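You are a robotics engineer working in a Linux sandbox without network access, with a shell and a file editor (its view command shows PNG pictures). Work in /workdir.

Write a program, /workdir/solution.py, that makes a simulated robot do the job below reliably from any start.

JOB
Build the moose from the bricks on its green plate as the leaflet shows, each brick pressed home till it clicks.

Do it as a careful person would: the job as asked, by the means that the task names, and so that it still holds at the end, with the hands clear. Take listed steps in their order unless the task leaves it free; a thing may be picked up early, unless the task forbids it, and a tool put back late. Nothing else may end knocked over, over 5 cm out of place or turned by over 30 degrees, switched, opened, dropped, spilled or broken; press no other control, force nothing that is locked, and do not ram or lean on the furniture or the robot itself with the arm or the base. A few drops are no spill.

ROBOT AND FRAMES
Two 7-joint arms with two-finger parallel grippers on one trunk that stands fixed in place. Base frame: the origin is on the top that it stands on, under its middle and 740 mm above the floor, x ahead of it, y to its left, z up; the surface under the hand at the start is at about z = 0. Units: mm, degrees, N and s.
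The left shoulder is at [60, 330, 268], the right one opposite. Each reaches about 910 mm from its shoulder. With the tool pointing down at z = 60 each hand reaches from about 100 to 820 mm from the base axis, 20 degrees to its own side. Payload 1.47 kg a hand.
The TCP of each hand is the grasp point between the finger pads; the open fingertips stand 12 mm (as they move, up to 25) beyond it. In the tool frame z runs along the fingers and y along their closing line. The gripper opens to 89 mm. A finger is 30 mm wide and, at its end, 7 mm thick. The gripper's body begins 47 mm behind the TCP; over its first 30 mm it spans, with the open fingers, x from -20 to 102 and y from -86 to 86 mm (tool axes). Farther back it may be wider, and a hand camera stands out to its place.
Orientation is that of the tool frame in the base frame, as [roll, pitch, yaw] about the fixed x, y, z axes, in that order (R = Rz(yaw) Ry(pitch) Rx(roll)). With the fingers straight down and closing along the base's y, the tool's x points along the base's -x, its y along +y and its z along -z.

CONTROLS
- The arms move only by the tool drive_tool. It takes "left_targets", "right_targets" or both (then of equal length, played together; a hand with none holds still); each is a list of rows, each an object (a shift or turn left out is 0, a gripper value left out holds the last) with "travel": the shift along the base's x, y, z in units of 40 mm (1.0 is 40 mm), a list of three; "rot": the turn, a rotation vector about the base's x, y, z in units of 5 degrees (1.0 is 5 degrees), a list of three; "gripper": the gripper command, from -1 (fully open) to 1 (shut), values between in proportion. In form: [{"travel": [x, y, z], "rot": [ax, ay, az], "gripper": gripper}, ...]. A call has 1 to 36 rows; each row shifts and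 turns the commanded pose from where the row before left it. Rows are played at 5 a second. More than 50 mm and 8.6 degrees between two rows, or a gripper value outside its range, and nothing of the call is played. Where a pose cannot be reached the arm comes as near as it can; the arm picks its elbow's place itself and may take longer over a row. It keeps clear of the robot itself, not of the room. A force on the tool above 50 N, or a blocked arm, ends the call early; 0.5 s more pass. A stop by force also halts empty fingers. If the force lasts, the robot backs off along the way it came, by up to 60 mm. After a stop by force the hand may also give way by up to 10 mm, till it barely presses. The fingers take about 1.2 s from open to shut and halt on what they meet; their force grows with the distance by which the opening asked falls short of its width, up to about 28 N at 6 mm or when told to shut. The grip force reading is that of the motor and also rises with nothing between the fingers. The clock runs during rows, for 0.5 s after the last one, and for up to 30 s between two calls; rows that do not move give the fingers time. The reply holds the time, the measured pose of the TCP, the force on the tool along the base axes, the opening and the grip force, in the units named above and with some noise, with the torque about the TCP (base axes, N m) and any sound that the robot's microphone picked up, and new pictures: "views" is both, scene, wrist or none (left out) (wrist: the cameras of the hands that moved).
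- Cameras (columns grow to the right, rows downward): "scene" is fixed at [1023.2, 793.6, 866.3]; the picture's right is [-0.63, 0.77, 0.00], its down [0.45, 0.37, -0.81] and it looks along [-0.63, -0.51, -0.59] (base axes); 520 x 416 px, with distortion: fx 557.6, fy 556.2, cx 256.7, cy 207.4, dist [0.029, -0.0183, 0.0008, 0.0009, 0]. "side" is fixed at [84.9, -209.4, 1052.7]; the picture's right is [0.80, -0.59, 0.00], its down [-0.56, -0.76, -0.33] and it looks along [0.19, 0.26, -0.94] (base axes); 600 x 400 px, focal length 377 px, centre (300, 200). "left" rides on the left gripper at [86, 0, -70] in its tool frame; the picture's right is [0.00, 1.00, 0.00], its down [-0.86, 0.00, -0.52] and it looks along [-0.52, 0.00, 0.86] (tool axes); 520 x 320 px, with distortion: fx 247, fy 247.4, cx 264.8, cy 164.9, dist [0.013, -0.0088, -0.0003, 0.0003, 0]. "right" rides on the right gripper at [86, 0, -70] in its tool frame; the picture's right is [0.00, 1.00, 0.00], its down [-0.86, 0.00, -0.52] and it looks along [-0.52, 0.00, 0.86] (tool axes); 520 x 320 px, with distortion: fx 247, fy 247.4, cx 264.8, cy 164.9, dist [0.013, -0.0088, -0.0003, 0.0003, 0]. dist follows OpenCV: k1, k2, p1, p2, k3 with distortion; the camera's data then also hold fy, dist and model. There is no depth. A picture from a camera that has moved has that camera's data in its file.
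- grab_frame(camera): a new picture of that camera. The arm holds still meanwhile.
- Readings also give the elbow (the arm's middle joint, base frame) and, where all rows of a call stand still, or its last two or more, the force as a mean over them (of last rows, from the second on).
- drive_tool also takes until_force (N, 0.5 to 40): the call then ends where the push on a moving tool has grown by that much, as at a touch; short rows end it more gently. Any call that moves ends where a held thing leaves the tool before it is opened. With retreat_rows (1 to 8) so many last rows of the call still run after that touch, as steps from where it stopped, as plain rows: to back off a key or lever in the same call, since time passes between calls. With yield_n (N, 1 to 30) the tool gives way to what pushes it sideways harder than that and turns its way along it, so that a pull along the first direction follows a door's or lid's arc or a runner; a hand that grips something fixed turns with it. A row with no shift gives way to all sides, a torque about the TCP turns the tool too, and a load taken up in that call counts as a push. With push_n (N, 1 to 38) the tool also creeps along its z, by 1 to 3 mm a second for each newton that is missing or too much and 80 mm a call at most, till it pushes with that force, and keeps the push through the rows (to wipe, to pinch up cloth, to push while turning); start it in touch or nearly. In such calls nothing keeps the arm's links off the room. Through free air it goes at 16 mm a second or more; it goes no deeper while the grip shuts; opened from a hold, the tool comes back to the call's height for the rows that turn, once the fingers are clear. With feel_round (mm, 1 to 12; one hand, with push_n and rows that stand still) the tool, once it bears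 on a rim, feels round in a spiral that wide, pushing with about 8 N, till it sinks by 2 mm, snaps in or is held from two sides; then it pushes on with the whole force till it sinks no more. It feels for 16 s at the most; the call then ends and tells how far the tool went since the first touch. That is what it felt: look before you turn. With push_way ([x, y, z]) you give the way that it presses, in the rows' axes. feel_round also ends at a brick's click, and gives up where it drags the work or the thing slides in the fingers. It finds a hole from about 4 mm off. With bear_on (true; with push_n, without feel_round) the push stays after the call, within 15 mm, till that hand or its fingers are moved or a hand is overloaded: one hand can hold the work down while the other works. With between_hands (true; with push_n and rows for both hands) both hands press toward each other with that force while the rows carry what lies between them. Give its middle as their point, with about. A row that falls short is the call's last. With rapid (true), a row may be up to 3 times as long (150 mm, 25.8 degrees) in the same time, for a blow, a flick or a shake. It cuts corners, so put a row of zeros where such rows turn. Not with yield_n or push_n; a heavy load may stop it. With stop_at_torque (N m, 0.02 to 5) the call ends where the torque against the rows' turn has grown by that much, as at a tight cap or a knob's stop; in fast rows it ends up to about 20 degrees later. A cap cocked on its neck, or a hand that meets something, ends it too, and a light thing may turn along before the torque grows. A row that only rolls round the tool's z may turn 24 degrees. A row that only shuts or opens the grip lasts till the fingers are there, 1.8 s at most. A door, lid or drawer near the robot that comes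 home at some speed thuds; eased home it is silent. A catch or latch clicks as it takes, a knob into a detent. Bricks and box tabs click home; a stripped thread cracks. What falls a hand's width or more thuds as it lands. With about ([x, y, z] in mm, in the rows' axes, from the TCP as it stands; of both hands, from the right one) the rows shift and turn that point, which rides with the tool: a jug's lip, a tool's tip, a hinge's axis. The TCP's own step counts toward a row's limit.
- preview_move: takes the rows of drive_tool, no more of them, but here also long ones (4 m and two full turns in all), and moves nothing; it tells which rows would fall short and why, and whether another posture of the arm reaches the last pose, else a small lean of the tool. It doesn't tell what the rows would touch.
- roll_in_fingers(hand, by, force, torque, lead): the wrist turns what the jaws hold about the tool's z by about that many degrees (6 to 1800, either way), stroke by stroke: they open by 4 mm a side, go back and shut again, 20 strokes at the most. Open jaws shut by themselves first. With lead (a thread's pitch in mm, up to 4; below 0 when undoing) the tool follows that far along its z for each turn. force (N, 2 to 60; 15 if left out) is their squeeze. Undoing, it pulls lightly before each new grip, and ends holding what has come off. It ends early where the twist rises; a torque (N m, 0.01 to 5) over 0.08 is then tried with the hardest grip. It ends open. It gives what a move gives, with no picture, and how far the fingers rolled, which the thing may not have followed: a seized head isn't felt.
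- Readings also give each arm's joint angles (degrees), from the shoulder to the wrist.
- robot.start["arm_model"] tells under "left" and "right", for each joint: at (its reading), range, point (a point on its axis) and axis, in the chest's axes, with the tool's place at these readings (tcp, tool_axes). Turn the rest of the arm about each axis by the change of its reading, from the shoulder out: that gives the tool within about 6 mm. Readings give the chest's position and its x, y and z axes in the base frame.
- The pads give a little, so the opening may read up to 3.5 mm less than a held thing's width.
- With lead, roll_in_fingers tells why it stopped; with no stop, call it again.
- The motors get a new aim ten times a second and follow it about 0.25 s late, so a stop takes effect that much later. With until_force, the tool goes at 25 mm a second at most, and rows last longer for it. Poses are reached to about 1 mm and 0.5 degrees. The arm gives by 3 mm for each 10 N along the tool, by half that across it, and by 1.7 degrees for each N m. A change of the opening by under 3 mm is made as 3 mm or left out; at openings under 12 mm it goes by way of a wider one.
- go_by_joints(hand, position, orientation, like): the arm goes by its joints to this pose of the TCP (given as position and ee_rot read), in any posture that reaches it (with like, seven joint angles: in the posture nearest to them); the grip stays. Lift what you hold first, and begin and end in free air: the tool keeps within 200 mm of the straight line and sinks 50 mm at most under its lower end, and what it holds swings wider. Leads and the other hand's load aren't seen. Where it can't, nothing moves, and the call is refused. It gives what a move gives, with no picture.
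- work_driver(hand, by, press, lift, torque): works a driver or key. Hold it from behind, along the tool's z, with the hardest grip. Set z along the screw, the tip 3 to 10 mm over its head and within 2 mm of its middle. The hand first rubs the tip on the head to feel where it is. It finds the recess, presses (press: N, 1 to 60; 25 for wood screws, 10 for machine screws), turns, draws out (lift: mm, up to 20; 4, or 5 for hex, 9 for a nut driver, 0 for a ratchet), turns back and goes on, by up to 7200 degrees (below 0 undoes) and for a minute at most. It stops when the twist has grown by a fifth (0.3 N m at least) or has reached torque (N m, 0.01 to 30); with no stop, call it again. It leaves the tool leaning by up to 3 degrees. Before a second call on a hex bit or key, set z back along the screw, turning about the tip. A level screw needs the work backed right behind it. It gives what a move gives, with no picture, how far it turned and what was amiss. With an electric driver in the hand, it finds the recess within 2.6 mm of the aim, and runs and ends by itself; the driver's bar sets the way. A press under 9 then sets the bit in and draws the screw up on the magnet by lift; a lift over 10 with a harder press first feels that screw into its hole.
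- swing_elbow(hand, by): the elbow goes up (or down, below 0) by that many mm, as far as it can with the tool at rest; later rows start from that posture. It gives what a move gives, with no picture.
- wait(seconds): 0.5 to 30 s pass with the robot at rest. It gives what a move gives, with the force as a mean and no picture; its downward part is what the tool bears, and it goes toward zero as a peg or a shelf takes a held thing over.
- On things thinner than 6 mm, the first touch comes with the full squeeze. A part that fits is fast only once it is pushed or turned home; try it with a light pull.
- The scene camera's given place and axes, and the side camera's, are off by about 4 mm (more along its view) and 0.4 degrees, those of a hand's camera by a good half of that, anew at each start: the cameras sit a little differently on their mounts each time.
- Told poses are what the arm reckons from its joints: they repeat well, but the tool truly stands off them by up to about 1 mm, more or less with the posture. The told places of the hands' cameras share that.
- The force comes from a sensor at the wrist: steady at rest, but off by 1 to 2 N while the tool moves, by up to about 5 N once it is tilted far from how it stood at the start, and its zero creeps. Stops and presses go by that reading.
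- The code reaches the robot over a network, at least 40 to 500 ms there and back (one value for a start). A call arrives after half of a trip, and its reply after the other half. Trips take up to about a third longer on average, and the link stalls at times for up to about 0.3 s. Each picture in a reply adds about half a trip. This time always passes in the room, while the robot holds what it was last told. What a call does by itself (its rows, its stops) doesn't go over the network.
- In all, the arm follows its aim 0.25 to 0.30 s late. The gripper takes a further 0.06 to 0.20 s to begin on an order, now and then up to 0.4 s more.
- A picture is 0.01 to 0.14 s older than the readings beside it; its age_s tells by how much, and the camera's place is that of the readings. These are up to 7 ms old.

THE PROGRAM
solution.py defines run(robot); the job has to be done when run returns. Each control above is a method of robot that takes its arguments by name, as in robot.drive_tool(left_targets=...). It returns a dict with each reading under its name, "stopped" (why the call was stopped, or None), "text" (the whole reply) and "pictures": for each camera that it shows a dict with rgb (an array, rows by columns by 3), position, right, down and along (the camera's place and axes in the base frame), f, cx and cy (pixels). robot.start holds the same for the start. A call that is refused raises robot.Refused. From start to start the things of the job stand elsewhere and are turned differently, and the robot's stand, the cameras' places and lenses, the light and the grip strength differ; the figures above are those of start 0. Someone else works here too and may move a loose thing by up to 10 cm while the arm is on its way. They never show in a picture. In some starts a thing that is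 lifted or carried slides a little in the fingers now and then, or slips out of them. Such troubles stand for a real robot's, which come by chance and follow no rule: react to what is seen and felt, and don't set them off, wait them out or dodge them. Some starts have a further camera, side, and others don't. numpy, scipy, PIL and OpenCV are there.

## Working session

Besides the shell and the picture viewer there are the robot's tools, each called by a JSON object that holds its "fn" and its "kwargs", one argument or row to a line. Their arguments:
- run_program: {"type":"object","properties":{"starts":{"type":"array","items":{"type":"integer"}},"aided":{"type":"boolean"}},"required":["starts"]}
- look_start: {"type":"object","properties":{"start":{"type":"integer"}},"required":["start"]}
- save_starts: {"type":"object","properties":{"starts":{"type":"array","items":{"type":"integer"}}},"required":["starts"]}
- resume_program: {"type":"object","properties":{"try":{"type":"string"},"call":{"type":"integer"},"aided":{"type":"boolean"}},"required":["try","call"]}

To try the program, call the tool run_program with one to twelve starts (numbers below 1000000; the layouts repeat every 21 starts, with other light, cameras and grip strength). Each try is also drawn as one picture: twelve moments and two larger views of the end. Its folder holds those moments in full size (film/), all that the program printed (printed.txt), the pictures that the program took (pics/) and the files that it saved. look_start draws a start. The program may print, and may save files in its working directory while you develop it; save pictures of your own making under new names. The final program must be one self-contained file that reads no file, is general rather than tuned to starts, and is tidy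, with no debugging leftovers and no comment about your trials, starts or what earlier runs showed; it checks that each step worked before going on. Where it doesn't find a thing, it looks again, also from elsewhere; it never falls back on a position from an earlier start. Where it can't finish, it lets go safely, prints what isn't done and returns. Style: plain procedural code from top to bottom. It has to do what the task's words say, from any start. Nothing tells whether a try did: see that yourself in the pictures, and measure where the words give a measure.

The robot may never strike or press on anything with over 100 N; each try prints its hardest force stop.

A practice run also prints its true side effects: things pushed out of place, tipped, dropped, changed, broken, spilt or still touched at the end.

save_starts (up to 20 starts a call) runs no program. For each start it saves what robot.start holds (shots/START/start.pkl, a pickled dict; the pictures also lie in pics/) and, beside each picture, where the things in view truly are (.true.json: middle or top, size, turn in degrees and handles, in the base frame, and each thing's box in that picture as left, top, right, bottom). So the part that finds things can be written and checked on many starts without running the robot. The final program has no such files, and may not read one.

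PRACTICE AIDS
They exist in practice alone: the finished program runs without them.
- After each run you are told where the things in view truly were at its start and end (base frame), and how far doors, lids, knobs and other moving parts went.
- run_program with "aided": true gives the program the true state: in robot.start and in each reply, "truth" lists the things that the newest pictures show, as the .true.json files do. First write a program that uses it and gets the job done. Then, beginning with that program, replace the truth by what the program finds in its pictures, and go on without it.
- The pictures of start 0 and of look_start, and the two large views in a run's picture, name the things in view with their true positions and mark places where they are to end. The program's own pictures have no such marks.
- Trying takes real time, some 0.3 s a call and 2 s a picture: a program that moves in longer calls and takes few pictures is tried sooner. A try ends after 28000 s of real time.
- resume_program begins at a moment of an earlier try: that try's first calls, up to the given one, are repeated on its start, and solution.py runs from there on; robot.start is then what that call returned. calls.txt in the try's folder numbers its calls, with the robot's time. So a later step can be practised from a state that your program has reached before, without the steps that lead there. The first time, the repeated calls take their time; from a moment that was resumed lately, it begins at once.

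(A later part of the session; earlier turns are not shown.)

{"fn": "run_program", "kwargs": {
  "starts": [63,64,65,66,68,69,70,71,73,78,88,81],
  "aided": true
}}

```text
start 63: the program ran to its end; ended at 1344 s after 796 calls; force stops 0; side effects: none; picture: runs/021_start63/film.png
truly, at the start (base frame, mm): green base plate middle [164.0, -139.0, 12.0], turned 114.0 degrees; grey two-by-two brick middle [115.0, 194.0, 12.0], turned -123.0 degrees; grey two-by-two brick middle [182.0, -285.0, 16.0], turned 92.0 degrees; white two-by-two brick middle [454.0, -123.0, 21.0], turned -107.0 degrees; brown two-by-two brick middle [392.0, 45.0, 21.0], turned -43.0 degrees; brown two-by-two brick middle [284.0, -112.0, 21.0], turned 165.0 degrees; white two-by-two brick middle [386.0, 280.0, 21.0], turned -167.0 degrees; brown two-by-six brick middle [277.0, 375.0, 21.0], turned 78.0 degrees; yellow two-by-two brick middle [292.0, 483.0, 18.0], turned 90.0 degrees; brown two-by-three brick middle [255.0, 147.0, 21.0], turned -25.0 degrees; brown two-by-four brick middle [244.0, 44.0, 21.0], turned 6.0 degrees; brown two-by-two sloped brick middle [378.0, 333.0, 21.0], turned -118.0 degrees; brown two-by-four brick middle [430.0, -225.0, 21.0], turned -75.0 degrees; brown two-by-two brick middle [93.0, 89.0, 12.0], turned -154.0 degrees; black two-by-three sloped brick middle [376.0, -303.0, 21.0], turned -34.0 degrees; beige two-by-six building plate middle [277.0, -341.0, 14.0], turned -25.0 degrees
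truly, at the end (base frame, mm): green base plate middle [378.0, -16.0, 14.0], turned 139.0 degrees; grey two-by-two brick middle [332.0, 3.0, 27.0], turned -41.0 degrees; grey two-by-two brick middle [334.0, -205.0, 21.0], turned -90.0 degrees; white two-by-two brick middle [497.0, -77.0, 21.0], turned -106.0 degrees; brown two-by-two brick middle [397.0, 52.0, 21.0], turned -41.0 degrees; brown two-by-two brick middle [285.0, -111.0, 21.0], turned 165.0 degrees; white two-by-two brick middle [387.0, 281.0, 21.0], turned -167.0 degrees; brown two-by-six brick middle [277.0, 376.0, 21.0], turned 78.0 degrees; yellow two-by-two brick middle [292.0, 485.0, 18.0], turned 90.0 degrees; brown two-by-three brick middle [256.0, 148.0, 21.0], turned -25.0 degrees; brown two-by-four brick middle [245.0, 45.0, 21.0], turned 6.0 degrees; brown two-by-two sloped brick middle [378.0, 334.0, 21.0], turned -118.0 degrees; brown two-by-four brick middle [431.0, -224.0, 21.0], turned -75.0 degrees; brown two-by-two brick middle [93.0, 89.0, 12.0], turned -154.0 degrees; black two-by-three sloped brick middle [377.0, -302.0, 21.0], turned -34.0 degrees; beige two-by-six building plate middle [278.0, -340.0, 14.0], turned -25.0 degrees
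Not done: the grey 2x2 piece is not on the model.
Not done: the white 2x2 piece is not on the model.
Not done: the brown 2x2 piece is not on the model.
Not done: the brown 2x2 piece is not on the model.
Not done: the white 2x2 piece is not on the model.
Not done: the brown 2x6 piece is not on the model.
Not done: the yellow 2x2 piece is not on the model.
Not done: the brown 2x3 piece is not on the model.
Not done: the brown 2x4 piece is not on the model.
Not done: the brown slope piece is not on the model.
Not done: the brown 2x4 piece is not on the model.
Not done: the brown 2x2 piece is not on the model.
Not done: the black long slope piece is not on the model.
Not done: the beige flat piece is not on the model.
Not done: the beige slope piece is not on the model.
Not done: the beige slope piece is not on the model.
Not done: the beige round piece is not on the model.
Not done: the beige round piece is not on the model.
END built 1 joints 1 clock 1344.2 real 6321 cpu 84 MB 267

start 64: the program ran to its end; ended at 1460 s after 940 calls; force stops 0; side effects: none; picture: runs/021_start64/film.png
truly, at the start (base frame, mm): green base plate middle [298.0, -123.0, 14.0], turned 91.0 degrees; grey two-by-two brick middle [177.0, -73.0, 21.0], turned 151.0 degrees; grey two-by-two brick middle [90.0, -233.0, 12.0], turned 123.0 degrees; white two-by-two brick middle [374.0, -299.0, 21.0], turned -4.0 degrees; brown two-by-two brick middle [361.0, 37.0, 21.0], turned -26.0 degrees; brown two-by-two brick middle [164.0, -400.0, 21.0], turned -169.0 degrees; white two-by-two brick middle [352.0, 124.0, 21.0], turned -2.0 degrees; brown two-by-six brick middle [221.0, 155.0, 21.0], turned -159.0 degrees; yellow two-by-two brick middle [32.0, 121.0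, 12.0], turned -68.0 degrees; brown two-by-three brick middle [136.0, 197.0, 17.0], turned 93.0 degrees; brown two-by-four brick middle [-14.0, -211.0, 12.0], turned -87.0 degrees; brown two-by-two sloped brick middle [361.0, 185.0, 21.0], turned 54.0 degrees; brown two-by-four brick middle [340.0, -372.0, 21.0], turned 150.0 degrees; brown two-by-two brick middle [242.0, 7.0, 21.0], turned -38.0 degrees; black two-by-three sloped brick middle [313.0, -524.0, 21.0], turned -124.0 degrees; beige two-by-six building plate middle [212.0, -508.0, 14.0], turned -58.0 degrees
truly, at the end (base frame, mm): green base plate middle [296.0, -120.0, 14.0], turned 93.0 degrees; grey two-by-two brick middle [315.0, -167.0, 27.0], turned 93.0 degrees; grey two-by-two brick middle [312.0, -103.0, 27.0], turned -177.0 degrees; white two-by-two brick middle [261.0, -58.0, 27.0], turned 3.0 degrees; brown two-by-two brick middle [312.0, -103.0, 46.0], turned 3.0 degrees; brown two-by-two brick middle [311.0, -103.0, 123.0], turned -177.0 degrees; brown two-by-six brick middle [313.0, -135.0, 66.0], turned -87.0 degrees; yellow two-by-two brick middle [261.0, -58.0, 66.0], turned -87.0 degrees; brown two-by-three brick middle [314.0, -159.0, 85.0], turned 93.0 degrees; brown two-by-four brick middle [311.0, -103.0, 85.0], turned -87.0 degrees; brown two-by-two sloped brick middle [313.0, -135.0, 104.0], turned -87.0 degrees; brown two-by-four brick middle [311.0, -87.0, 104.0], turned -87.0 degrees; brown two-by-two brick middle [315.0, -167.0, 46.0], turned -87.0 degrees; black two-by-three sloped brick middle [309.0, -63.0, 123.0], turned 93.0 degrees; beige two-by-six building plate middle [311.0, -103.0, 136.0], turned 3.0 degrees; beige two-by-two sloped brick middle [279.0, -105.0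, 149.0], turned 3.0 degrees
END built 19 joints 19 clock 1459.6 real 3641 cpu 137 MB 266

start 65: the program ran to its end; ended at 1619 s after 896 calls; force stops 0; side effects: none; picture: runs/021_start65/film.png
truly, at the start (base frame, mm): green base plate middle [302.0, 25.0, 14.0], turned 93.0 degrees; grey two-by-two brick middle [78.0, 169.0, 12.0], turned 41.0 degrees; grey two-by-two brick middle [256.0, -126.0, 21.0], turned -10.0 degrees; white two-by-two brick middle [459.0, -75.0, 21.0], turned -116.0 degrees; brown two-by-two brick middle [400.0, -130.0, 21.0], turned 115.0 degrees; brown two-by-two brick middle [209.0, -236.0, 21.0], turned -130.0 degrees; white two-by-two brick middle [455.0, 324.0, 21.0], turned 4.0 degrees; brown two-by-six brick middle [328.0, 310.0, 21.0], turned 48.0 degrees; yellow two-by-two brick middle [207.0, 4.0, 21.0], turned -3.0 degrees; brown two-by-three brick middle [313.0, 425.0, 18.0], turned 72.0 degrees; brown two-by-four brick middle [160.0, -73.0, 12.0], turned -107.0 degrees; brown two-by-two sloped brick middle [403.0, 307.0, 21.0], turned 101.0 degrees; brown two-by-four brick middle [378.0, -251.0, 21.0], turned -69.0 degrees; brown two-by-two brick middle [233.0, 359.0, 21.0], turned 61.0 degrees; black two-by-three sloped brick middle [372.0, -423.0, 21.0], turned 169.0 degrees; beige two-by-six building plate middle [237.0, -350.0, 14.0], turned 102.0 degrees
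truly, at the end (base frame, mm): green base plate middle [300.0, 22.0, 14.0], turned 94.0 degrees; grey two-by-two brick middle [314.0, 39.0, 27.0], turned 4.0 degrees; grey two-by-two brick middle [319.0, -25.0, 27.0], turned 4.0 degrees; white two-by-two brick middle [263.0, 83.0, 27.0], turned -86.0 degrees; brown two-by-two brick middle [319.0, -25.0, 46.0], turned 94.0 degrees; brown two-by-two brick middle [314.0, 39.0, 46.0], turned -176.0 degrees; white two-by-two brick middle [263.0, 83.0, 46.0], turned -86.0 degrees; brown two-by-six brick middle [317.0, 7.0, 66.0], turned -86.0 degrees; yellow two-by-two brick middle [263.0, 83.0, 66.0], turned 4.0 degrees; brown two-by-three brick middle [318.0, -17.0, 85.0], turned 94.0 degrees; brown two-by-four brick middle [314.0, 54.0, 104.0], turned -86.0 degrees; brown two-by-two sloped brick middle [317.0, 7.0, 104.0], turned -86.0 degrees; brown two-by-four brick middle [315.0, 39.0, 85.0], turned -86.0 degrees; brown two-by-two brick middle [315.0, 39.0, 123.0], turned 4.0 degrees; black two-by-three sloped brick middle [312.0, 78.0, 123.0], turned 94.0 degrees; beige two-by-six building plate middle [315.0, 39.0, 136.0], turned -176.0 degrees
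Not done: the beige slope piece is not on the model.
Not done: the beige round piece is not on the model.
Not done: the beige round piece is not on the model.
Not done: 1 of the pieces on the model did not click.
END built 16 joints 15 clock 1618.5 real 3621 cpu 281 MB 267

start 66: the program ran to its end; ended at 1285 s after 708 calls; force stops 0; side effects: none; picture: runs/021_start66/film.png
truly, at the start (base frame, mm): green base plate middle [348.0, 127.0, 14.0], turned 91.0 degrees; grey two-by-two brick middle [187.0, 520.0, 17.0], turned -178.0 degrees; grey two-by-two brick middle [115.0, 142.0, 12.0], turned -136.0 degrees; white two-by-two brick middle [359.0, -34.0, 21.0], turned -77.0 degrees; brown two-by-two brick middle [452.0, 27.0, 21.0], turned -52.0 degrees; brown two-by-two brick middle [256.0, 129.0, 21.0], turned 170.0 degrees; white two-by-two brick middle [440.0, 523.0, 21.0], turned 93.0 degrees; brown two-by-six brick middle [291.0, 426.0, 21.0], turned 59.0 degrees; yellow two-by-two brick middle [214.0, 407.0, 21.0], turned 91.0 degrees; brown two-by-three brick middle [344.0, 333.0, 21.0], turned -11.0 degrees; brown two-by-four brick middle [153.0, 16.0, 12.0], turned -31.0 degrees; brown two-by-two sloped brick middle [384.0, 557.0, 21.0], turned 64.0 degrees; brown two-by-four brick middle [395.0, -106.0, 21.0], turned 29.0 degrees; brown two-by-two brick middle [187.0, 202.0, 17.0], turned -122.0 degrees; black two-by-three sloped brick middle [451.0, -187.0, 21.0], turned 100.0 degrees; beige two-by-six building plate middle [335.0, -262.0, 14.0], turned -179.0 degrees
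truly, at the end (base frame, mm): green base plate middle [346.0, 130.0, 14.0], turned 91.0 degrees; grey two-by-two brick middle [364.0, 83.0, 27.0], turned -179.0 degrees; grey two-by-two brick middle [362.0, 147.0, 27.0], turned -89.0 degrees; white two-by-two brick middle [313.0, 193.0, 27.0], turned -89.0 degrees; brown two-by-two brick middle [364.0, 83.0, 46.0], turned -89.0 degrees; brown two-by-two brick middle [362.0, 147.0, 46.0], turned -178.0 degrees; white two-by-two brick middle [313.0, 193.0, 46.0], turned 91.0 degrees; brown two-by-six brick middle [363.0, 115.0, 66.0], turned -88.0 degrees; yellow two-by-two brick middle [313.0, 193.0, 66.0], turned 91.0 degrees; brown two-by-three brick middle [363.0, 91.0, 85.0], turned -89.0 degrees; brown two-by-four brick middle [361.0, 163.0, 104.0], turned -88.0 degrees; brown two-by-two sloped brick middle [363.0, 115.0, 104.0], turned -88.0 degrees; brown two-by-four brick middle [362.0, 147.0, 85.0], turned 92.0 degrees; brown two-by-two brick middle [362.0, 147.0, 123.0], turned -88.0 degrees; black two-by-three sloped brick middle [361.0, 187.0, 123.0], turned 92.0 degrees; beige two-by-six building plate middle [362.0, 147.0, 136.0], turned -178.0 degrees
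END built 19 joints 19 clock 1285.2 real 3439 cpu 116 MB 267

start 68: the program ran to its end; ended at 1887 s after 1008 calls; force stops 0; side effects: none; picture: runs/021_start68/film.png
truly, at the start (base frame, mm): green base plate middle [310.0, -84.0, 14.0], turned -178.0 degrees; grey two-by-two brick middle [104.0, 48.0, 12.0], turned -39.0 degrees; grey two-by-two brick middle [186.0, -357.0, 17.0], turned -101.0 degrees; white two-by-two brick middle [357.0, -191.0, 21.0], turned 147.0 degrees; brown two-by-two brick middle [446.0, -113.0, 21.0], turned 166.0 degrees; brown two-by-two brick middle [251.0, 1.0, 21.0], turned -161.0 degrees; white two-by-two brick middle [374.0, 182.0, 21.0], turned -18.0 degrees; brown two-by-six brick middle [15.0, 220.0, 12.0], turned 135.0 degrees; yellow two-by-two brick middle [145.0, -10.0, 12.0], turned 165.0 degrees; brown two-by-three brick middle [324.0, 53.0, 21.0], turned 53.0 degrees; brown two-by-four brick middle [118.0, -182.0, 12.0], turned 137.0 degrees; brown two-by-two sloped brick middle [395.0, 347.0, 21.0], turned -73.0 degrees; brown two-by-four brick middle [429.0, -341.0, 21.0], turned 43.0 degrees; brown two-by-two brick middle [277.0, 137.0, 21.0], turned -91.0 degrees; black two-by-three sloped brick middle [373.0, -435.0, 21.0], turned -159.0 degrees; beige two-by-six building plate middle [288.0, -415.0, 14.0], turned 91.0 degrees
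truly, at the end (base frame, mm): green base plate middle [313.0, -82.0, 14.0], turned -178.0 degrees; grey two-by-two brick middle [361.0, -64.0, 27.0], turned -88.0 degrees; grey two-by-two brick middle [297.0, -66.0, 27.0], turned -88.0 degrees; white two-by-two brick middle [251.0, -116.0, 46.0], turned -178.0 degrees; brown two-by-two brick middle [297.0, -66.0, 46.0], turned -178.0 degrees; brown two-by-two brick middle [297.0, -66.0, 123.0], turned 92.0 degrees; white two-by-two brick middle [251.0, -116.0, 27.0], turned -88.0 degrees; brown two-by-six brick middle [329.0, -65.0, 66.0], turned 2.0 degrees; yellow two-by-two brick middle [251.0, -116.0, 66.0], turned -178.0 degrees; brown two-by-three brick middle [353.0, -64.0, 85.0], turned 2.0 degrees; brown two-by-four brick middle [297.0, -66.0, 85.0], turned -178.0 degrees; brown two-by-two sloped brick middle [329.0, -65.0, 104.0], turned 2.0 degrees; brown two-by-four brick middle [281.0, -67.0, 104.0], turned 2.0 degrees; brown two-by-two brick middle [361.0, -64.0, 46.0], turned -88.0 degrees; black two-by-three sloped brick middle [257.0, -68.0, 123.0], turned -178.0 degrees; beige two-by-six building plate middle [297.0, -66.0, 136.0], turned 92.0 degrees
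END built 19 joints 19 clock 1886.7 real 4310 cpu 123 MB 267

start 69: the program ran to its end; ended at 1304 s after 817 calls; force stops 0; side effects: none; picture: runs/021_start69/film.png
truly, at the start (base frame, mm): green base plate middle [347.0, -143.0, 14.0], turned 91.0 degrees; grey two-by-two brick middle [327.0, -13.0, 21.0], turned -159.0 degrees; grey two-by-two brick middle [233.0, -443.0, 21.0], turned 125.0 degrees; white two-by-two brick middle [446.0, -262.0, 21.0], turned 73.0 degrees; brown two-by-two brick middle [416.0, 7.0, 21.0], turned 113.0 degrees; brown two-by-two brick middle [154.0, -308.0, 12.0], turned 109.0 degrees; white two-by-two brick middle [386.0, 147.0, 21.0], turned 154.0 degrees; brown two-by-six brick middle [164.0, 147.0, 17.0], turned 172.0 degrees; yellow two-by-two brick middle [183.0, 14.0, 16.0], turned -164.0 degrees; brown two-by-three brick middle [248.0, -32.0, 21.0], turned -10.0 degrees; brown two-by-four brick middle [127.0, -151.0, 12.0], turned -22.0 degrees; brown two-by-two sloped brick middle [446.0, 220.0, 21.0], turned -8.0 degrees; brown two-by-four brick middle [435.0, -456.0, 21.0], turned -89.0 degrees; brown two-by-two brick middle [296.0, 102.0, 21.0], turned -62.0 degrees; black two-by-three sloped brick middle [368.0, -427.0, 21.0], turned 170.0 degrees; beige two-by-six building plate middle [256.0, -535.0, 14.0], turned 40.0 degrees
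truly, at the end (base frame, mm): green base plate middle [334.0, -144.0, 14.0], turned 89.0 degrees; grey two-by-two brick middle [350.0, -128.0, 27.0], turned 179.0 degrees; grey two-by-two brick middle [349.0, -192.0, 27.0], turned 179.0 degrees; white two-by-two brick middle [303.0, -80.0, 46.0], turned 89.0 degrees; brown two-by-two brick middle [349.0, -192.0, 46.0], turned 89.0 degrees; brown two-by-two brick middle [350.0, -128.0, 123.0], turned 179.0 degrees; white two-by-two brick middle [303.0, -80.0, 27.0], turned 89.0 degrees; brown two-by-six brick middle [349.0, -160.0, 66.0], turned 89.0 degrees; yellow two-by-two brick middle [303.0, -80.0, 66.0], turned 179.0 degrees; brown two-by-three brick middle [349.0, -184.0, 85.0], turned 89.0 degrees; brown two-by-four brick middle [350.0, -112.0, 104.0], turned -91.0 degrees; brown two-by-two sloped brick middle [349.0, -160.0, 104.0], turned -91.0 degrees; brown two-by-four brick middle [350.0, -128.0, 85.0], turned 89.0 degrees; brown two-by-two brick middle [350.0, -128.0, 46.0], turned -91.0 degrees; black two-by-three sloped brick middle [350.0, -88.0, 123.0], turned 89.0 degrees; beige two-by-six building plate middle [350.0, -128.0, 136.0], turned 179.0 degrees
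END built 19 joints 19 clock 1304.0 real 3553 cpu 104 MB 266

start 70: the program ran to its end; ended at 845 s after 613 calls; force stops 0; side effects: none; picture: runs/021_start70/film.png
truly, at the start (base frame, mm): green base plate middle [348.0, 27.0, 14.0], turned 91.0 degrees; grey two-by-two brick middle [253.0, -69.0, 21.0], turned 126.0 degrees; grey two-by-two brick middle [244.0, 5.0, 21.0], turned -22.0 degrees; white two-by-two brick middle [435.0, -153.0, 21.0], turned 49.0 degrees; brown two-by-two brick middle [400.0, 149.0, 21.0], turned -160.0 degrees; brown two-by-two brick middle [50.0, -113.0, 12.0], turned 3.0 degrees; white two-by-two brick middle [427.0, 457.0, 21.0], turned -146.0 degrees; brown two-by-six brick middle [180.0, 396.0, 18.0], turned -55.0 degrees; yellow two-by-two brick middle [76.0, 106.0, 12.0], turned 126.0 degrees; brown two-by-three brick middle [293.0, 390.0, 21.0], turned 178.0 degrees; brown two-by-four brick middle [148.0, -251.0, 12.0], turned -15.0 degrees; brown two-by-two sloped brick middle [441.0, 301.0, 21.0], turned -122.0 degrees; brown two-by-four brick middle [358.0, -201.0, 21.0], turned 93.0 degrees; brown two-by-two brick middle [150.0, 150.0, 12.0], turned -140.0 degrees; black two-by-three sloped brick middle [382.0, -305.0, 21.0], turned -119.0 degrees; beige two-by-six building plate middle [150.0, -75.0, 5.0], turned -108.0 degrees
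truly, at the end (base frame, mm): green base plate middle [348.0, 27.0, 14.0], turned 92.0 degrees; grey two-by-two brick middle [366.0, -20.0, 27.0], turned 92.0 degrees; grey two-by-two brick middle [364.0, 44.0, 27.0], turned 2.0 degrees; white two-by-two brick middle [314.0, 90.0, 27.0], turned 92.0 degrees; brown two-by-two brick middle [364.0, 44.0, 46.0], turned -178.0 degrees; brown two-by-two brick middle [364.0, 44.0, 123.0], turned 92.0 degrees; white two-by-two brick middle [314.0, 90.0, 46.0], turned -178.0 degrees; brown two-by-six brick middle [365.0, 12.0, 66.0], turned 92.0 degrees; yellow two-by-two brick middle [314.0, 90.0, 66.0], turned -178.0 degrees; brown two-by-three brick middle [365.0, -12.0, 85.0], turned 92.0 degrees; brown two-by-four brick middle [364.0, 44.0, 85.0], turned 92.0 degrees; brown two-by-two sloped brick middle [365.0, 12.0, 104.0], turned -88.0 degrees; brown two-by-four brick middle [363.0, 60.0, 104.0], turned 92.0 degrees; brown two-by-two brick middle [366.0, -20.0, 46.0], turned -178.0 degrees; black two-by-three sloped brick middle [362.0, 84.0, 123.0], turned 92.0 degrees; beige two-by-six building plate middle [364.0, 44.0, 136.0], turned 2.0 degrees
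END built 19 joints 19 clock 844.9 real 2195 cpu 76 MB 266

start 71: the program ran to its end; ended at 1262 s after 728 calls; force stops 0; side effects: none; picture: runs/021_start71/film.png
truly, at the start (base frame, mm): green base plate middle [348.0, -23.0, 14.0], turned 91.0 degrees; grey two-by-two brick middle [106.0, -108.0, 12.0], turned -64.0 degrees; grey two-by-two brick middle [233.0, -237.0, 21.0], turned 103.0 degrees; white two-by-two brick middle [413.0, -189.0, 21.0], turned -11.0 degrees; brown two-by-two brick middle [432.0, -11.0, 21.0], turned 31.0 degrees; brown two-by-two brick middle [136.0, -174.0, 12.0], turned -51.0 degrees; white two-by-two brick middle [400.0, 410.0, 21.0], turned 2.0 degrees; brown two-by-six brick middle [261.0, 278.0, 21.0], turned 38.0 degrees; yellow two-by-two brick middle [132.0, 176.0, 12.0], turned -73.0 degrees; brown two-by-three brick middle [50.0, 177.0, 12.0], turned -9.0 degrees; brown two-by-four brick middle [230.0, -68.0, 21.0], turned 80.0 degrees; brown two-by-two sloped brick middle [455.0, 328.0, 21.0], turned -35.0 degrees; brown two-by-four brick middle [404.0, -420.0, 21.0], turned 135.0 degrees; brown two-by-two brick middle [42.0, 241.0, 12.0], turned 55.0 degrees; black two-by-three sloped brick middle [437.0, -332.0, 21.0], turned 102.0 degrees; beige two-by-six building plate middle [337.0, -344.0, 14.0], turned 172.0 degrees
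truly, at the end (base frame, mm): green base plate middle [340.0, -23.0, 14.0], turned 92.0 degrees; grey two-by-two brick middle [355.0, -6.0, 27.0], turned 2.0 degrees; grey two-by-two brick middle [357.0, -70.0, 27.0], turned 92.0 degrees; white two-by-two brick middle [306.0, 40.0, 27.0], turned 2.0 degrees; brown two-by-two brick middle [357.0, -70.0, 46.0], turned 2.0 degrees; brown two-by-two brick middle [355.0, -6.0, 123.0], turned -88.0 degrees; white two-by-two brick middle [306.0, 40.0, 46.0], turned -178.0 degrees; brown two-by-six brick middle [356.0, -38.0, 66.0], turned -88.0 degrees; yellow two-by-two brick middle [306.0, 40.0, 66.0], turned -178.0 degrees; brown two-by-three brick middle [357.0, -62.0, 85.0], turned -88.0 degrees; brown two-by-four brick middle [355.0, 10.0, 104.0], turned 92.0 degrees; brown two-by-two sloped brick middle [356.0, -38.0, 104.0], turned -88.0 degrees; brown two-by-four brick middle [355.0, -6.0, 85.0], turned -88.0 degrees; brown two-by-two brick middle [355.0, -6.0, 46.0], turned -178.0 degrees; black two-by-three sloped brick middle [354.0, 34.0, 123.0], turned 92.0 degrees; beige two-by-six building plate middle [355.0, -6.0, 136.0], turned -178.0 degrees
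END built 19 joints 19 clock 1261.7 real 3242 cpu 92 MB 267

start 73: the program ran to its end; ended at 1377 s after 856 calls; force stops 1, the hardest at 50 N; side effects: none; picture: runs/021_start73/film.png
truly, at the start (base frame, mm): green base plate middle [298.0, -23.0, 14.0], turned 91.0 degrees; grey two-by-two brick middle [205.0, 406.0, 21.0], turned -47.0 degrees; grey two-by-two brick middle [254.0, -392.0, 21.0], turned -137.0 degrees; white two-by-two brick middle [369.0, 106.0, 21.0], turned -56.0 degrees; brown two-by-two brick middle [307.0, 163.0, 21.0], turned -90.0 degrees; brown two-by-two brick middle [152.0, 38.0, 21.0], turned -71.0 degrees; white two-by-two brick middle [365.0, 229.0, 21.0], turned 34.0 degrees; brown two-by-six brick middle [84.0, 132.0, 12.0], turned -113.0 degrees; yellow two-by-two brick middle [255.0, 112.0, 21.0], turned -140.0 degrees; brown two-by-three brick middle [181.0, 120.0, 21.0], turned 173.0 degrees; brown two-by-four brick middle [133.0, -96.0, 16.0], turned 91.0 degrees; brown two-by-two sloped brick middle [408.0, 326.0, 21.0], turned -116.0 degrees; brown two-by-four brick middle [327.0, -307.0, 21.0], turned -129.0 degrees; brown two-by-two brick middle [-11.0, 235.0, 12.0], turned 133.0 degrees; black two-by-three sloped brick middle [404.0, -339.0, 21.0], turned 142.0 degrees; beige two-by-six building plate middle [3.0, -133.0, 5.0], turned -85.0 degrees
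truly, at the end (base frame, mm): green base plate middle [316.0, -11.0, 14.0], turned 98.0 degrees; grey two-by-two brick middle [339.0, -56.0, 27.0], turned -172.0 degrees; grey two-by-two brick middle [330.0, 7.0, 27.0], turned -82.0 degrees; white two-by-two brick middle [276.0, 48.0, 27.0], turned -82.0 degrees; brown two-by-two brick middle [339.0, -56.0, 46.0], turned -82.0 degrees; brown two-by-two brick middle [330.0, 7.0, 46.0], turned -82.0 degrees; white two-by-two brick middle [276.0, 48.0, 46.0], turned 8.0 degrees; brown two-by-six brick middle [334.0, -25.0, 66.0], turned -82.0 degrees; yellow two-by-two brick middle [276.0, 48.0, 66.0], turned -172.0 degrees; brown two-by-three brick middle [338.0, -48.0, 85.0], turned 98.0 degrees; brown two-by-four brick middle [330.0, 7.0, 85.0], turned 98.0 degrees; brown two-by-two sloped brick middle [335.0, -25.0, 104.0], turned -82.0 degrees; brown two-by-four brick middle [328.0, 23.0, 104.0], turned -82.0 degrees; brown two-by-two brick middle [330.0, 7.0, 123.0], turned -172.0 degrees; black two-by-three sloped brick middle [325.0, 47.0, 123.0], turned 98.0 degrees; beige two-by-six building plate middle [330.0, 7.0, 136.0], turned 8.0 degrees
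END built 19 joints 19 clock 1376.6 real 3719 cpu 98 MB 266

start 78: the program ran to its end; ended at 1510 s after 870 calls; force stops 0; side effects: none; picture: runs/021_start78/film.png
truly, at the start (base frame, mm): green base plate middle [196.0, -115.0, 14.0], turned -173.0 degrees; grey two-by-two brick middle [328.0, 66.0, 21.0], turned 154.0 degrees; grey two-by-two brick middle [271.0, -16.0, 21.0], turned 46.0 degrees; white two-by-two brick middle [457.0, 54.0, 21.0], turned -35.0 degrees; brown two-by-two brick middle [423.0, 123.0, 21.0], turned 40.0 degrees; brown two-by-two brick middle [69.0, -68.0, 12.0], turned -25.0 degrees; white two-by-two brick middle [447.0, 303.0, 21.0], turned 8.0 degrees; brown two-by-six brick middle [233.0, 276.0, 21.0], turned 83.0 degrees; yellow two-by-two brick middle [259.0, 42.0, 21.0], turned 4.0 degrees; brown two-by-three brick middle [26.0, 171.0, 12.0], turned 20.0 degrees; brown two-by-four brick middle [141.0, -20.0, 12.0], turned 7.0 degrees; brown two-by-two sloped brick middle [366.0, 258.0, 21.0], turned -155.0 degrees; brown two-by-four brick middle [424.0, -389.0, 21.0], turned -48.0 degrees; brown two-by-two brick middle [58.0, 82.0, 12.0], turned 133.0 degrees; black two-by-three sloped brick middle [372.0, -296.0, 21.0], turned 10.0 degrees; beige two-by-six building plate middle [214.0, -357.0, 14.0], turned -168.0 degrees
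truly, at the end (base frame, mm): green base plate middle [314.0, -103.0, 14.0], turned 175.0 degrees; grey two-by-two brick middle [265.0, -115.0, 27.0], turned 85.0 degrees; grey two-by-two brick middle [328.0, -120.0, 27.0], turned -5.0 degrees; white two-by-two brick middle [380.0, -76.0, 27.0], turned -95.0 degrees; brown two-by-two brick middle [328.0, -120.0, 46.0], turned -4.0 degrees; brown two-by-two brick middle [265.0, -115.0, 46.0], turned -5.0 degrees; white two-by-two brick middle [380.0, -76.0, 46.0], turned -5.0 degrees; brown two-by-six brick middle [297.0, -118.0, 66.0], turned 176.0 degrees; yellow two-by-two brick middle [380.0, -76.0, 66.0], turned -5.0 degrees; brown two-by-three brick middle [273.0, -116.0, 85.0], turned -4.0 degrees; brown two-by-four brick middle [345.0, -121.0, 104.0], turned -4.0 degrees; brown two-by-two sloped brick middle [297.0, -118.0, 104.0], turned 175.0 degrees; brown two-by-four brick middle [329.0, -120.0, 85.0], turned -4.0 degrees; brown two-by-two brick middle [329.0, -120.0, 123.0], turned -4.0 degrees; black two-by-three sloped brick middle [369.0, -123.0, 123.0], turned -4.0 degrees; beige two-by-six building plate middle [329.0, -120.0, 136.0], turned -94.0 degrees
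END built 19 joints 19 clock 1510.1 real 3735 cpu 115 MB 266

start 88: the program ran to its end; ended at 1084 s after 743 calls; force stops 0; side effects: none; picture: runs/021_start88/film.png
truly, at the start (base frame, mm): green base plate middle [318.0, 68.0, 14.0], turned 169.0 degrees; grey two-by-two brick middle [92.0, 63.0, 12.0], turned -124.0 degrees; grey two-by-two brick middle [163.0, 142.0, 12.0], turned 98.0 degrees; white two-by-two brick middle [408.0, -107.0, 21.0], turned 45.0 degrees; brown two-by-two brick middle [357.0, 213.0, 21.0], turned -90.0 degrees; brown two-by-two brick middle [145.0, -45.0, 12.0], turned -127.0 degrees; white two-by-two brick middle [435.0, 402.0, 21.0], turned 35.0 degrees; brown two-by-six brick middle [296.0, 374.0, 21.0], turned -89.0 degrees; yellow two-by-two brick middle [226.0, 347.0, 21.0], turned 35.0 degrees; brown two-by-three brick middle [226.0, 206.0, 21.0], turned 162.0 degrees; brown two-by-four brick middle [135.0, -203.0, 12.0], turned -94.0 degrees; brown two-by-two sloped brick middle [357.0, 338.0, 21.0], turned -175.0 degrees; brown two-by-four brick middle [405.0, -208.0, 21.0], turned -144.0 degrees; brown two-by-two brick middle [139.0, 200.0, 12.0], turned 39.0 degrees; black two-by-three sloped brick middle [376.0, -310.0, 21.0], turned -78.0 degrees; beige two-by-six building plate middle [300.0, -381.0, 14.0], turned 105.0 degrees
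truly, at the end (base frame, mm): green base plate middle [322.0, 74.0, 14.0], turned 170.0 degrees; grey two-by-two brick middle [372.0, 81.0, 27.0], turned 170.0 degrees; grey two-by-two brick middle [309.0, 93.0, 27.0], turned 80.0 degrees; white two-by-two brick middle [253.0, 54.0, 27.0], turned 80.0 degrees; brown two-by-two brick middle [372.0, 81.0, 46.0], turned -100.0 degrees; brown two-by-two brick middle [309.0, 93.0, 123.0], turned -100.0 degrees; white two-by-two brick middle [253.0, 54.0, 46.0], turned -10.0 degrees; brown two-by-six brick middle [340.0, 87.0, 66.0], turned 170.0 degrees; yellow two-by-two brick middle [253.0, 54.0, 66.0], turned -10.0 degrees; brown two-by-three brick middle [364.0, 83.0, 85.0], turned 170.0 degrees; brown two-by-four brick middle [293.0, 96.0, 104.0], turned -10.0 degrees; brown two-by-two sloped brick middle [340.0, 87.0, 104.0], turned -10.0 degrees; brown two-by-four brick middle [309.0, 93.0, 85.0], turned 170.0 degrees; brown two-by-two brick middle [309.0, 93.0, 46.0], turned -10.0 degrees; black two-by-three sloped brick middle [269.0, 100.0, 123.0], turned 170.0 degrees; beige two-by-six building plate middle [309.0, 93.0, 136.0], turned -100.0 degrees
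END built 19 joints 19 clock 1083.7 real 2946 cpu 108 MB 266

start 81: the program ran to its end; ended at 1325 s after 803 calls; force stops 0; side effects: none; picture: runs/021_start81/film.png
truly, at the start (base frame, mm): green base plate middle [325.0, -49.0, 14.0], turned 110.0 degrees; grey two-by-two brick middle [213.0, 68.0, 21.0], turned 165.0 degrees; white two-by-two brick middle [447.0, -220.0, 21.0], turned -111.0 degrees; brown two-by-two brick middle [457.0, 26.0, 21.0], turned 30.0 degrees; brown two-by-two brick middle [119.0, -62.0, 12.0], turned 172.0 degrees; white two-by-two brick middle [374.0, 168.0, 21.0], turned -175.0 degrees; brown two-by-six brick middle [80.0, 72.0, 12.0], turned 98.0 degrees; yellow two-by-two brick middle [253.0, 346.0, 21.0], turned -168.0 degrees; brown two-by-three brick middle [227.0, 204.0, 21.0], turned -72.0 degrees; brown two-by-four brick middle [183.0, -5.0, 18.0], turned -166.0 degrees; brown two-by-two sloped brick middle [461.0, 322.0, 21.0], turned -16.0 degrees; brown two-by-four brick middle [457.0, -341.0, 21.0], turned -54.0 degrees; brown two-by-two brick middle [208.0, -102.0, 21.0], turned -7.0 degrees; black two-by-three sloped brick middle [378.0, -355.0, 21.0], turned -177.0 degrees; beige two-by-six building plate middle [208.0, -417.0, 14.0], turned -19.0 degrees; beige two-by-two sloped brick middle [128.0, -238.0, 12.0], turned -149.0 degrees
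truly, at the end (base frame, mm): green base plate middle [325.0, -48.0, 14.0], turned 110.0 degrees; grey two-by-two brick middle [356.0, -88.0, 27.0], turned -160.0 degrees; grey two-by-two brick middle [334.0, -28.0, 27.0], turned -160.0 degrees; brown two-by-two brick middle [334.0, -28.0, 123.0], turned 20.0 degrees; brown two-by-two brick middle [334.0, -28.0, 46.0], turned -160.0 degrees; white two-by-two brick middle [273.0, 1.0, 27.0], turned 110.0 degrees; brown two-by-six brick middle [345.0, -58.0, 66.0], turned 110.0 degrees; yellow two-by-two brick middle [273.0, 1.0, 66.0], turned -160.0 degrees; brown two-by-three brick middle [353.0, -80.0, 85.0], turned -70.0 degrees; brown two-by-four brick middle [334.0, -28.0, 85.0], turned 110.0 degrees; brown two-by-two sloped brick middle [345.0, -58.0, 104.0], turned -70.0 degrees; brown two-by-four brick middle [329.0, -13.0, 104.0], turned 110.0 degrees; brown two-by-two brick middle [356.0, -88.0, 46.0], turned 20.0 degrees; black two-by-three sloped brick middle [320.0, 10.0, 123.0], turned 110.0 degrees; beige two-by-six building plate middle [334.0, -28.0, 136.0], turned 20.0 degrees; beige two-by-two sloped brick middle [364.0, -16.0, 149.0], turned -160.0 degrees
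END built 19 joints 19 clock 1324.5 real 3219 cpu 144 MB 266
```

```bash
cd /workdir/runs && cut -c1-260 021_start63/log.txt | head -70; wc -l 021_start63/log.txt
```

```text
gauged (np.float64(224.16876232817702), np.float64(0.25098504387081494))
plate [ 164.1 -138.9 6.6] v35 err [-0.4, 0.1, -0.1] 0.3 8 [[0.7, -0.8, -0.1, 0.0, 0.1, 0.1], [2.4, -1.8, -2.2, -0.1, 0.3, -0.1]]
  loose 0 [('round', [198, 196, 19], 0, 0.2)] missing []
   no r [527 84 32 -27 0 0 0] 0 row 5: meet the other arm; short by 40.0 mm and 14.0 de
   no r [527 84 32 63 0 0 0] 0 row 7: meet the other arm; short by 39.0 mm and 24.0 de
   no r [ 527 84 32 -117 0 0 0] 0 row 4: meet the other arm; short by 41.0 mm and 4.0 deg
   no r [527 84 32 153 0 0 0] 0 row 10: meet the other arm; short by 39.0 mm and 33.0 d
0 grey 2x2 [115. 194. 0.] None t 124.3 438
  move 2x2 right [475 87 30 -30 13 -8 0] 0 [345. -46. 39.] 124.3
  seen [ 0.5 0.1 0.1 0. -0. 0.1] 0.45 52 v36 err [0.4, -0.1, -0.2] 0.5 False ['2x2 51', 'slope 31']
  shut 31.7 23.6 [-0.5 -0.7 0.5]
  unwind right [-79.0, 5.9, 119.2, 152.3, 17.2, 21.6, -65.6]
0 grey 2x2 [345. -40. 9.] right -0.5 t 193.3 515
  seen [-0.5 0. -0. -0. -0. -0.2] 0.40 45 v37 err [-0.3, -0.0, -0.3] -0.2 False ['2x2 45', '2x3 26']
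  shut 31.7 23.5 [-0.5 0.1 0. ]
  load [-0.3 0.3 -0.8 0.1 0.2 -0.1] 0.45
  model [ 0.1 -0.2 1. -0.1 0.1 0.1] 0.53 0.41 v38 err [-0.3, -0.1, 0.9] 0.5
  push 0.7/8 -0.4/17 CLICK at [-0.1 0.1] drift [ 0.9 -0.4] [ 0.2 -4. ]
  model [ 1. -0.2 0. -0.1 0. 0.1] 0.52 0.35 v39 err [0.7, 0.7, 0.9] -0.5
  shift right [190. 94. 1. -1. 5. 24.]
  model [-0.5 -0.6 -0.1 0. -0. -0.1] 0.23 0.07 v42 err [-0.0, 0.3, 0.2] 0.3
  move 2x2 right [216 13 39 -11 -1 25 0] 0 [441. 115. 45.] 289.6
  seen [-1.4 -0.1 -1.9 -0.2 0.4 -1.1] 0.29 28 v43 err [-1.0, 0.4, -0.3] -1.3 False ['2x4 49', '2x6 44']
  loose 17 [('2x2', [182, -285, 16], 166, 0.31), ('2x2', [186, -317, 21], 90, 0.1), ('2x2', [68, -243, 16], 90, 0.09)] missing []
  move 2x2 right [189 14 39 -13 0 16 0] 0 [ 282. -209. 37.] 308.1
  seen [-0.7 0.1 -1.4 0.1 -3.7 -0.5] 0.27 29 v46 err [0.6, 0.3, -3.7] -1.0 True []
1 grey 2x2 [ 292. -215. 25.] None t 345.9 856
  move 2x2 right [341 9 40 -39 15 26 0] 0 [ 287. -212. 35.] 345.9
  seen [ 1.1 -1.8 -0.2 0. 0. -0.1] 0.25 29 v47 err [5.0, -3.2, -0.3] -3.9 False ['long slope 28', 'slope 20']
1 grey 2x2 [ 300. -220. 9.] right -2.1 t 371.8 920
  seen [-0.5 -2.2 0.2 0. -0. -1.6] 0.27 31 v48 err [-0.2, -2.1, -0.1] -1.6 False ['2x2 32', 'slope 19']
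  load [-0.7 0.2 -0.2 0. 1.8 -0. ] [ 0.24 0. 0.12 0. -0.41 -0.18 0.06 -0.02]
  model [ 1.1 -0. 1.3 -0. -0. -0.1] 0.47 0.25 v49 err [1.1, 0.3, 1.6] 0.2
  push 4.8/17 4.7/23 4.5/27 at [0.8 0.6] drift [1.1 0.1] [-0.6 -3.9]
  load [-0.1 0.1 -0.3 0. 2.1 -0. ] [ 0.22 -0.01 0.1 -0.02 -0.34 -0.12 0.03 -0.02]
  model [ 0.3 0.8 1.4 -0.1 0. -0. ] 0.52 0.31 v50 err [1.4, 0.1, 1.7] 0.1
  bearing [-0.2 -2.2 4.5 -0.2 -0.1 0.2] [-1.3 0.2 0.3 0. 0. -0. ]
  push 4.2/17 4.1/25 at [ 0.7 -0.1] drift [0.5 0.4] [-3.3 -3.7]
  load [ 0.8 -0.2 -0.4 0. 1.4 -0. ] [ 0.22 0.1 -0.13 0.07 -0.28 -0.27 0.02 -0.06]
  model [ 1. 1.1 1.3 -0.1 0. 0. ] 0.52 0.31 v51 err [1.4, 0.2, 1.6] 0.2
  bearing [-1.1 -1.1 4.2 0.2 0.1 -0.4] [ 0. -0.1 -0. 0. 0. -0. ]
  push 4.0/17 3.8/21 3.2/29 at [ 1. -0.3] drift [0.4 0.8] [-1.7 -2.4]
  load [ 0.2 0.1 -0.7 -0. 1.4 0. ] [ 0.22 -0.02 -0.11 -0.11 -0.35 -0.11 -0.07 -0.03]
  model [ 0.8 1. 1.4 -0.1 -0. 0. ] 0.52 0.31 v52 err [1.2, 0.2, 1.7] 0.2
  bearing [-1.3 -1.6 3.5 -0. 0. 0.2] [-0.9 0.2 0. -0. 0. 0. ]
  push 3.3/11 3.2/16 3.1/28 at [-0.2 -0.2] drift [0.2 1.1] [-2.2 -1.8]
  load [ 0.2 -0.1 -0.6 -0. -0.1 0. ] [ 0.2 0.09 -0.05 -0.04 -0.3 -0.11 -0. -0.04]
  model [ 0.3 -0. 1.6 -0.1 0. 0. ] 0.52 0.31 v53 err [1.4, 0.2, 1.9] 0.2
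  bearing [-1.7 0.1 3.1 -0. 0. 0.2] [-0.4 -0.1 -0. -0. -0. 0. ]
  push 3.0/13 2.9/22 2.8/23 2.7/27 at [1.4 0.3] drift [0.4 0.4] [-1. -1.5]
  load [ 0.6 -0.3 -1. -0. 1.6 0. ] [ 0.23 -0.01 -0.02 -0.16 -0.31 -0.1 -0.1 -0.01]
  model [ 0.1 1. 1.8 -0.1 0. 0. ] 0.53 0.31 v54 err [1.6, 0.2, 2.1] 0.2
  bearing [ 0.2 -0.6 2.8 -0. -0.1 -0.2] [-0.9 -0.5 -0. -0. 0. 0. ]
  push 2.7/12 2.6/18 2.4/25 at [0. 0.9] drift [0.6 0.3] [-1.1 -3.4]
  load [ 1.4 0. -0.8 0. 2.3 -0. ] [ 0.2 0.07 -0.13 -0.06 -0.29 -0.12 -0.06 -0.04]
  model [ 0.2 -0.4 1.5 -0.1 0. -0. ] 0.53 0.30 v55 err [1.8, -0.2, 1.8] 0.2
  bearing [ 0.8 -0.5 2.5 -0. -0.1 0.3] [ 0.3 0.2 0. 0. 0. -0. ]
  push 2.4/10 2.4/19 2.2/26 at [-0.3 -0.4] drift [0.1 0. ] [-2.6 -2.9]
  load [ 1. -0.1 -1. -0. 1.6 0. ] [ 0.22 -0.01 -0.1 -0.16 -0.29 -0.11 -0.08 -0.02]
  model [-0. 0.2 1.3 -0.1 0. 0. ] 0.53 0.31 v56 err [0.8, -0.0, 1.6] 0.2
  bearing [-0.9 -0.7 2.4 -0. -0.1 -0.3] [-0.5 -0.2 -0. -0. 0. 0. ]
1 grey 2x2 [ 301. -220. 9.] right -2.2 t 475.1 1536
  seen [ 3. 1.2 0.4 -0. 0. 0.9] 0.24 27 v57 err [-1.3, -1.5, 0.1] 0.9 False ['2x2 33', '2x3 21']
  load [-0.3 0.4 -0.1 0. 2.5 0. ] [ 0.25 -0. 0.13 -0.01 -0.35 -0.16 0.08 -0.02]
  model [ 0.1 -0. 1.3 0. 0. -0. ] 0.48 0.26 v58 err [0.9, -0.1, 1.6] 0.2
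  push 4.8/17 4.7/24 at [0.6 0.3] drift [1.2 0.4] [-1.6 -3.9]
  load [-0.2 -0. -0.2 0.1 2.5 -0.1] [ 0.2 -0.03 0.07 -0.05 -0.39 -0.13 0.08 -0.03]
  model [ 0.4 0.6 1.3 -0.1 -0. 0. ] 0.51 0.30 v59 err [1.3, -0.4, 1.6] 0.2
  bearing [-0.4 -1.9 4.2 -0.4 -0.2 -0. ] [-1.5 0.1 0.5 0. 0. -0. ]
  push 4.4/16 4.2/20 4.1/26 at [1.4 0. ] drift [1.2 1.2] [-0.5 -0.5]
301 021_start63/log.txt
```

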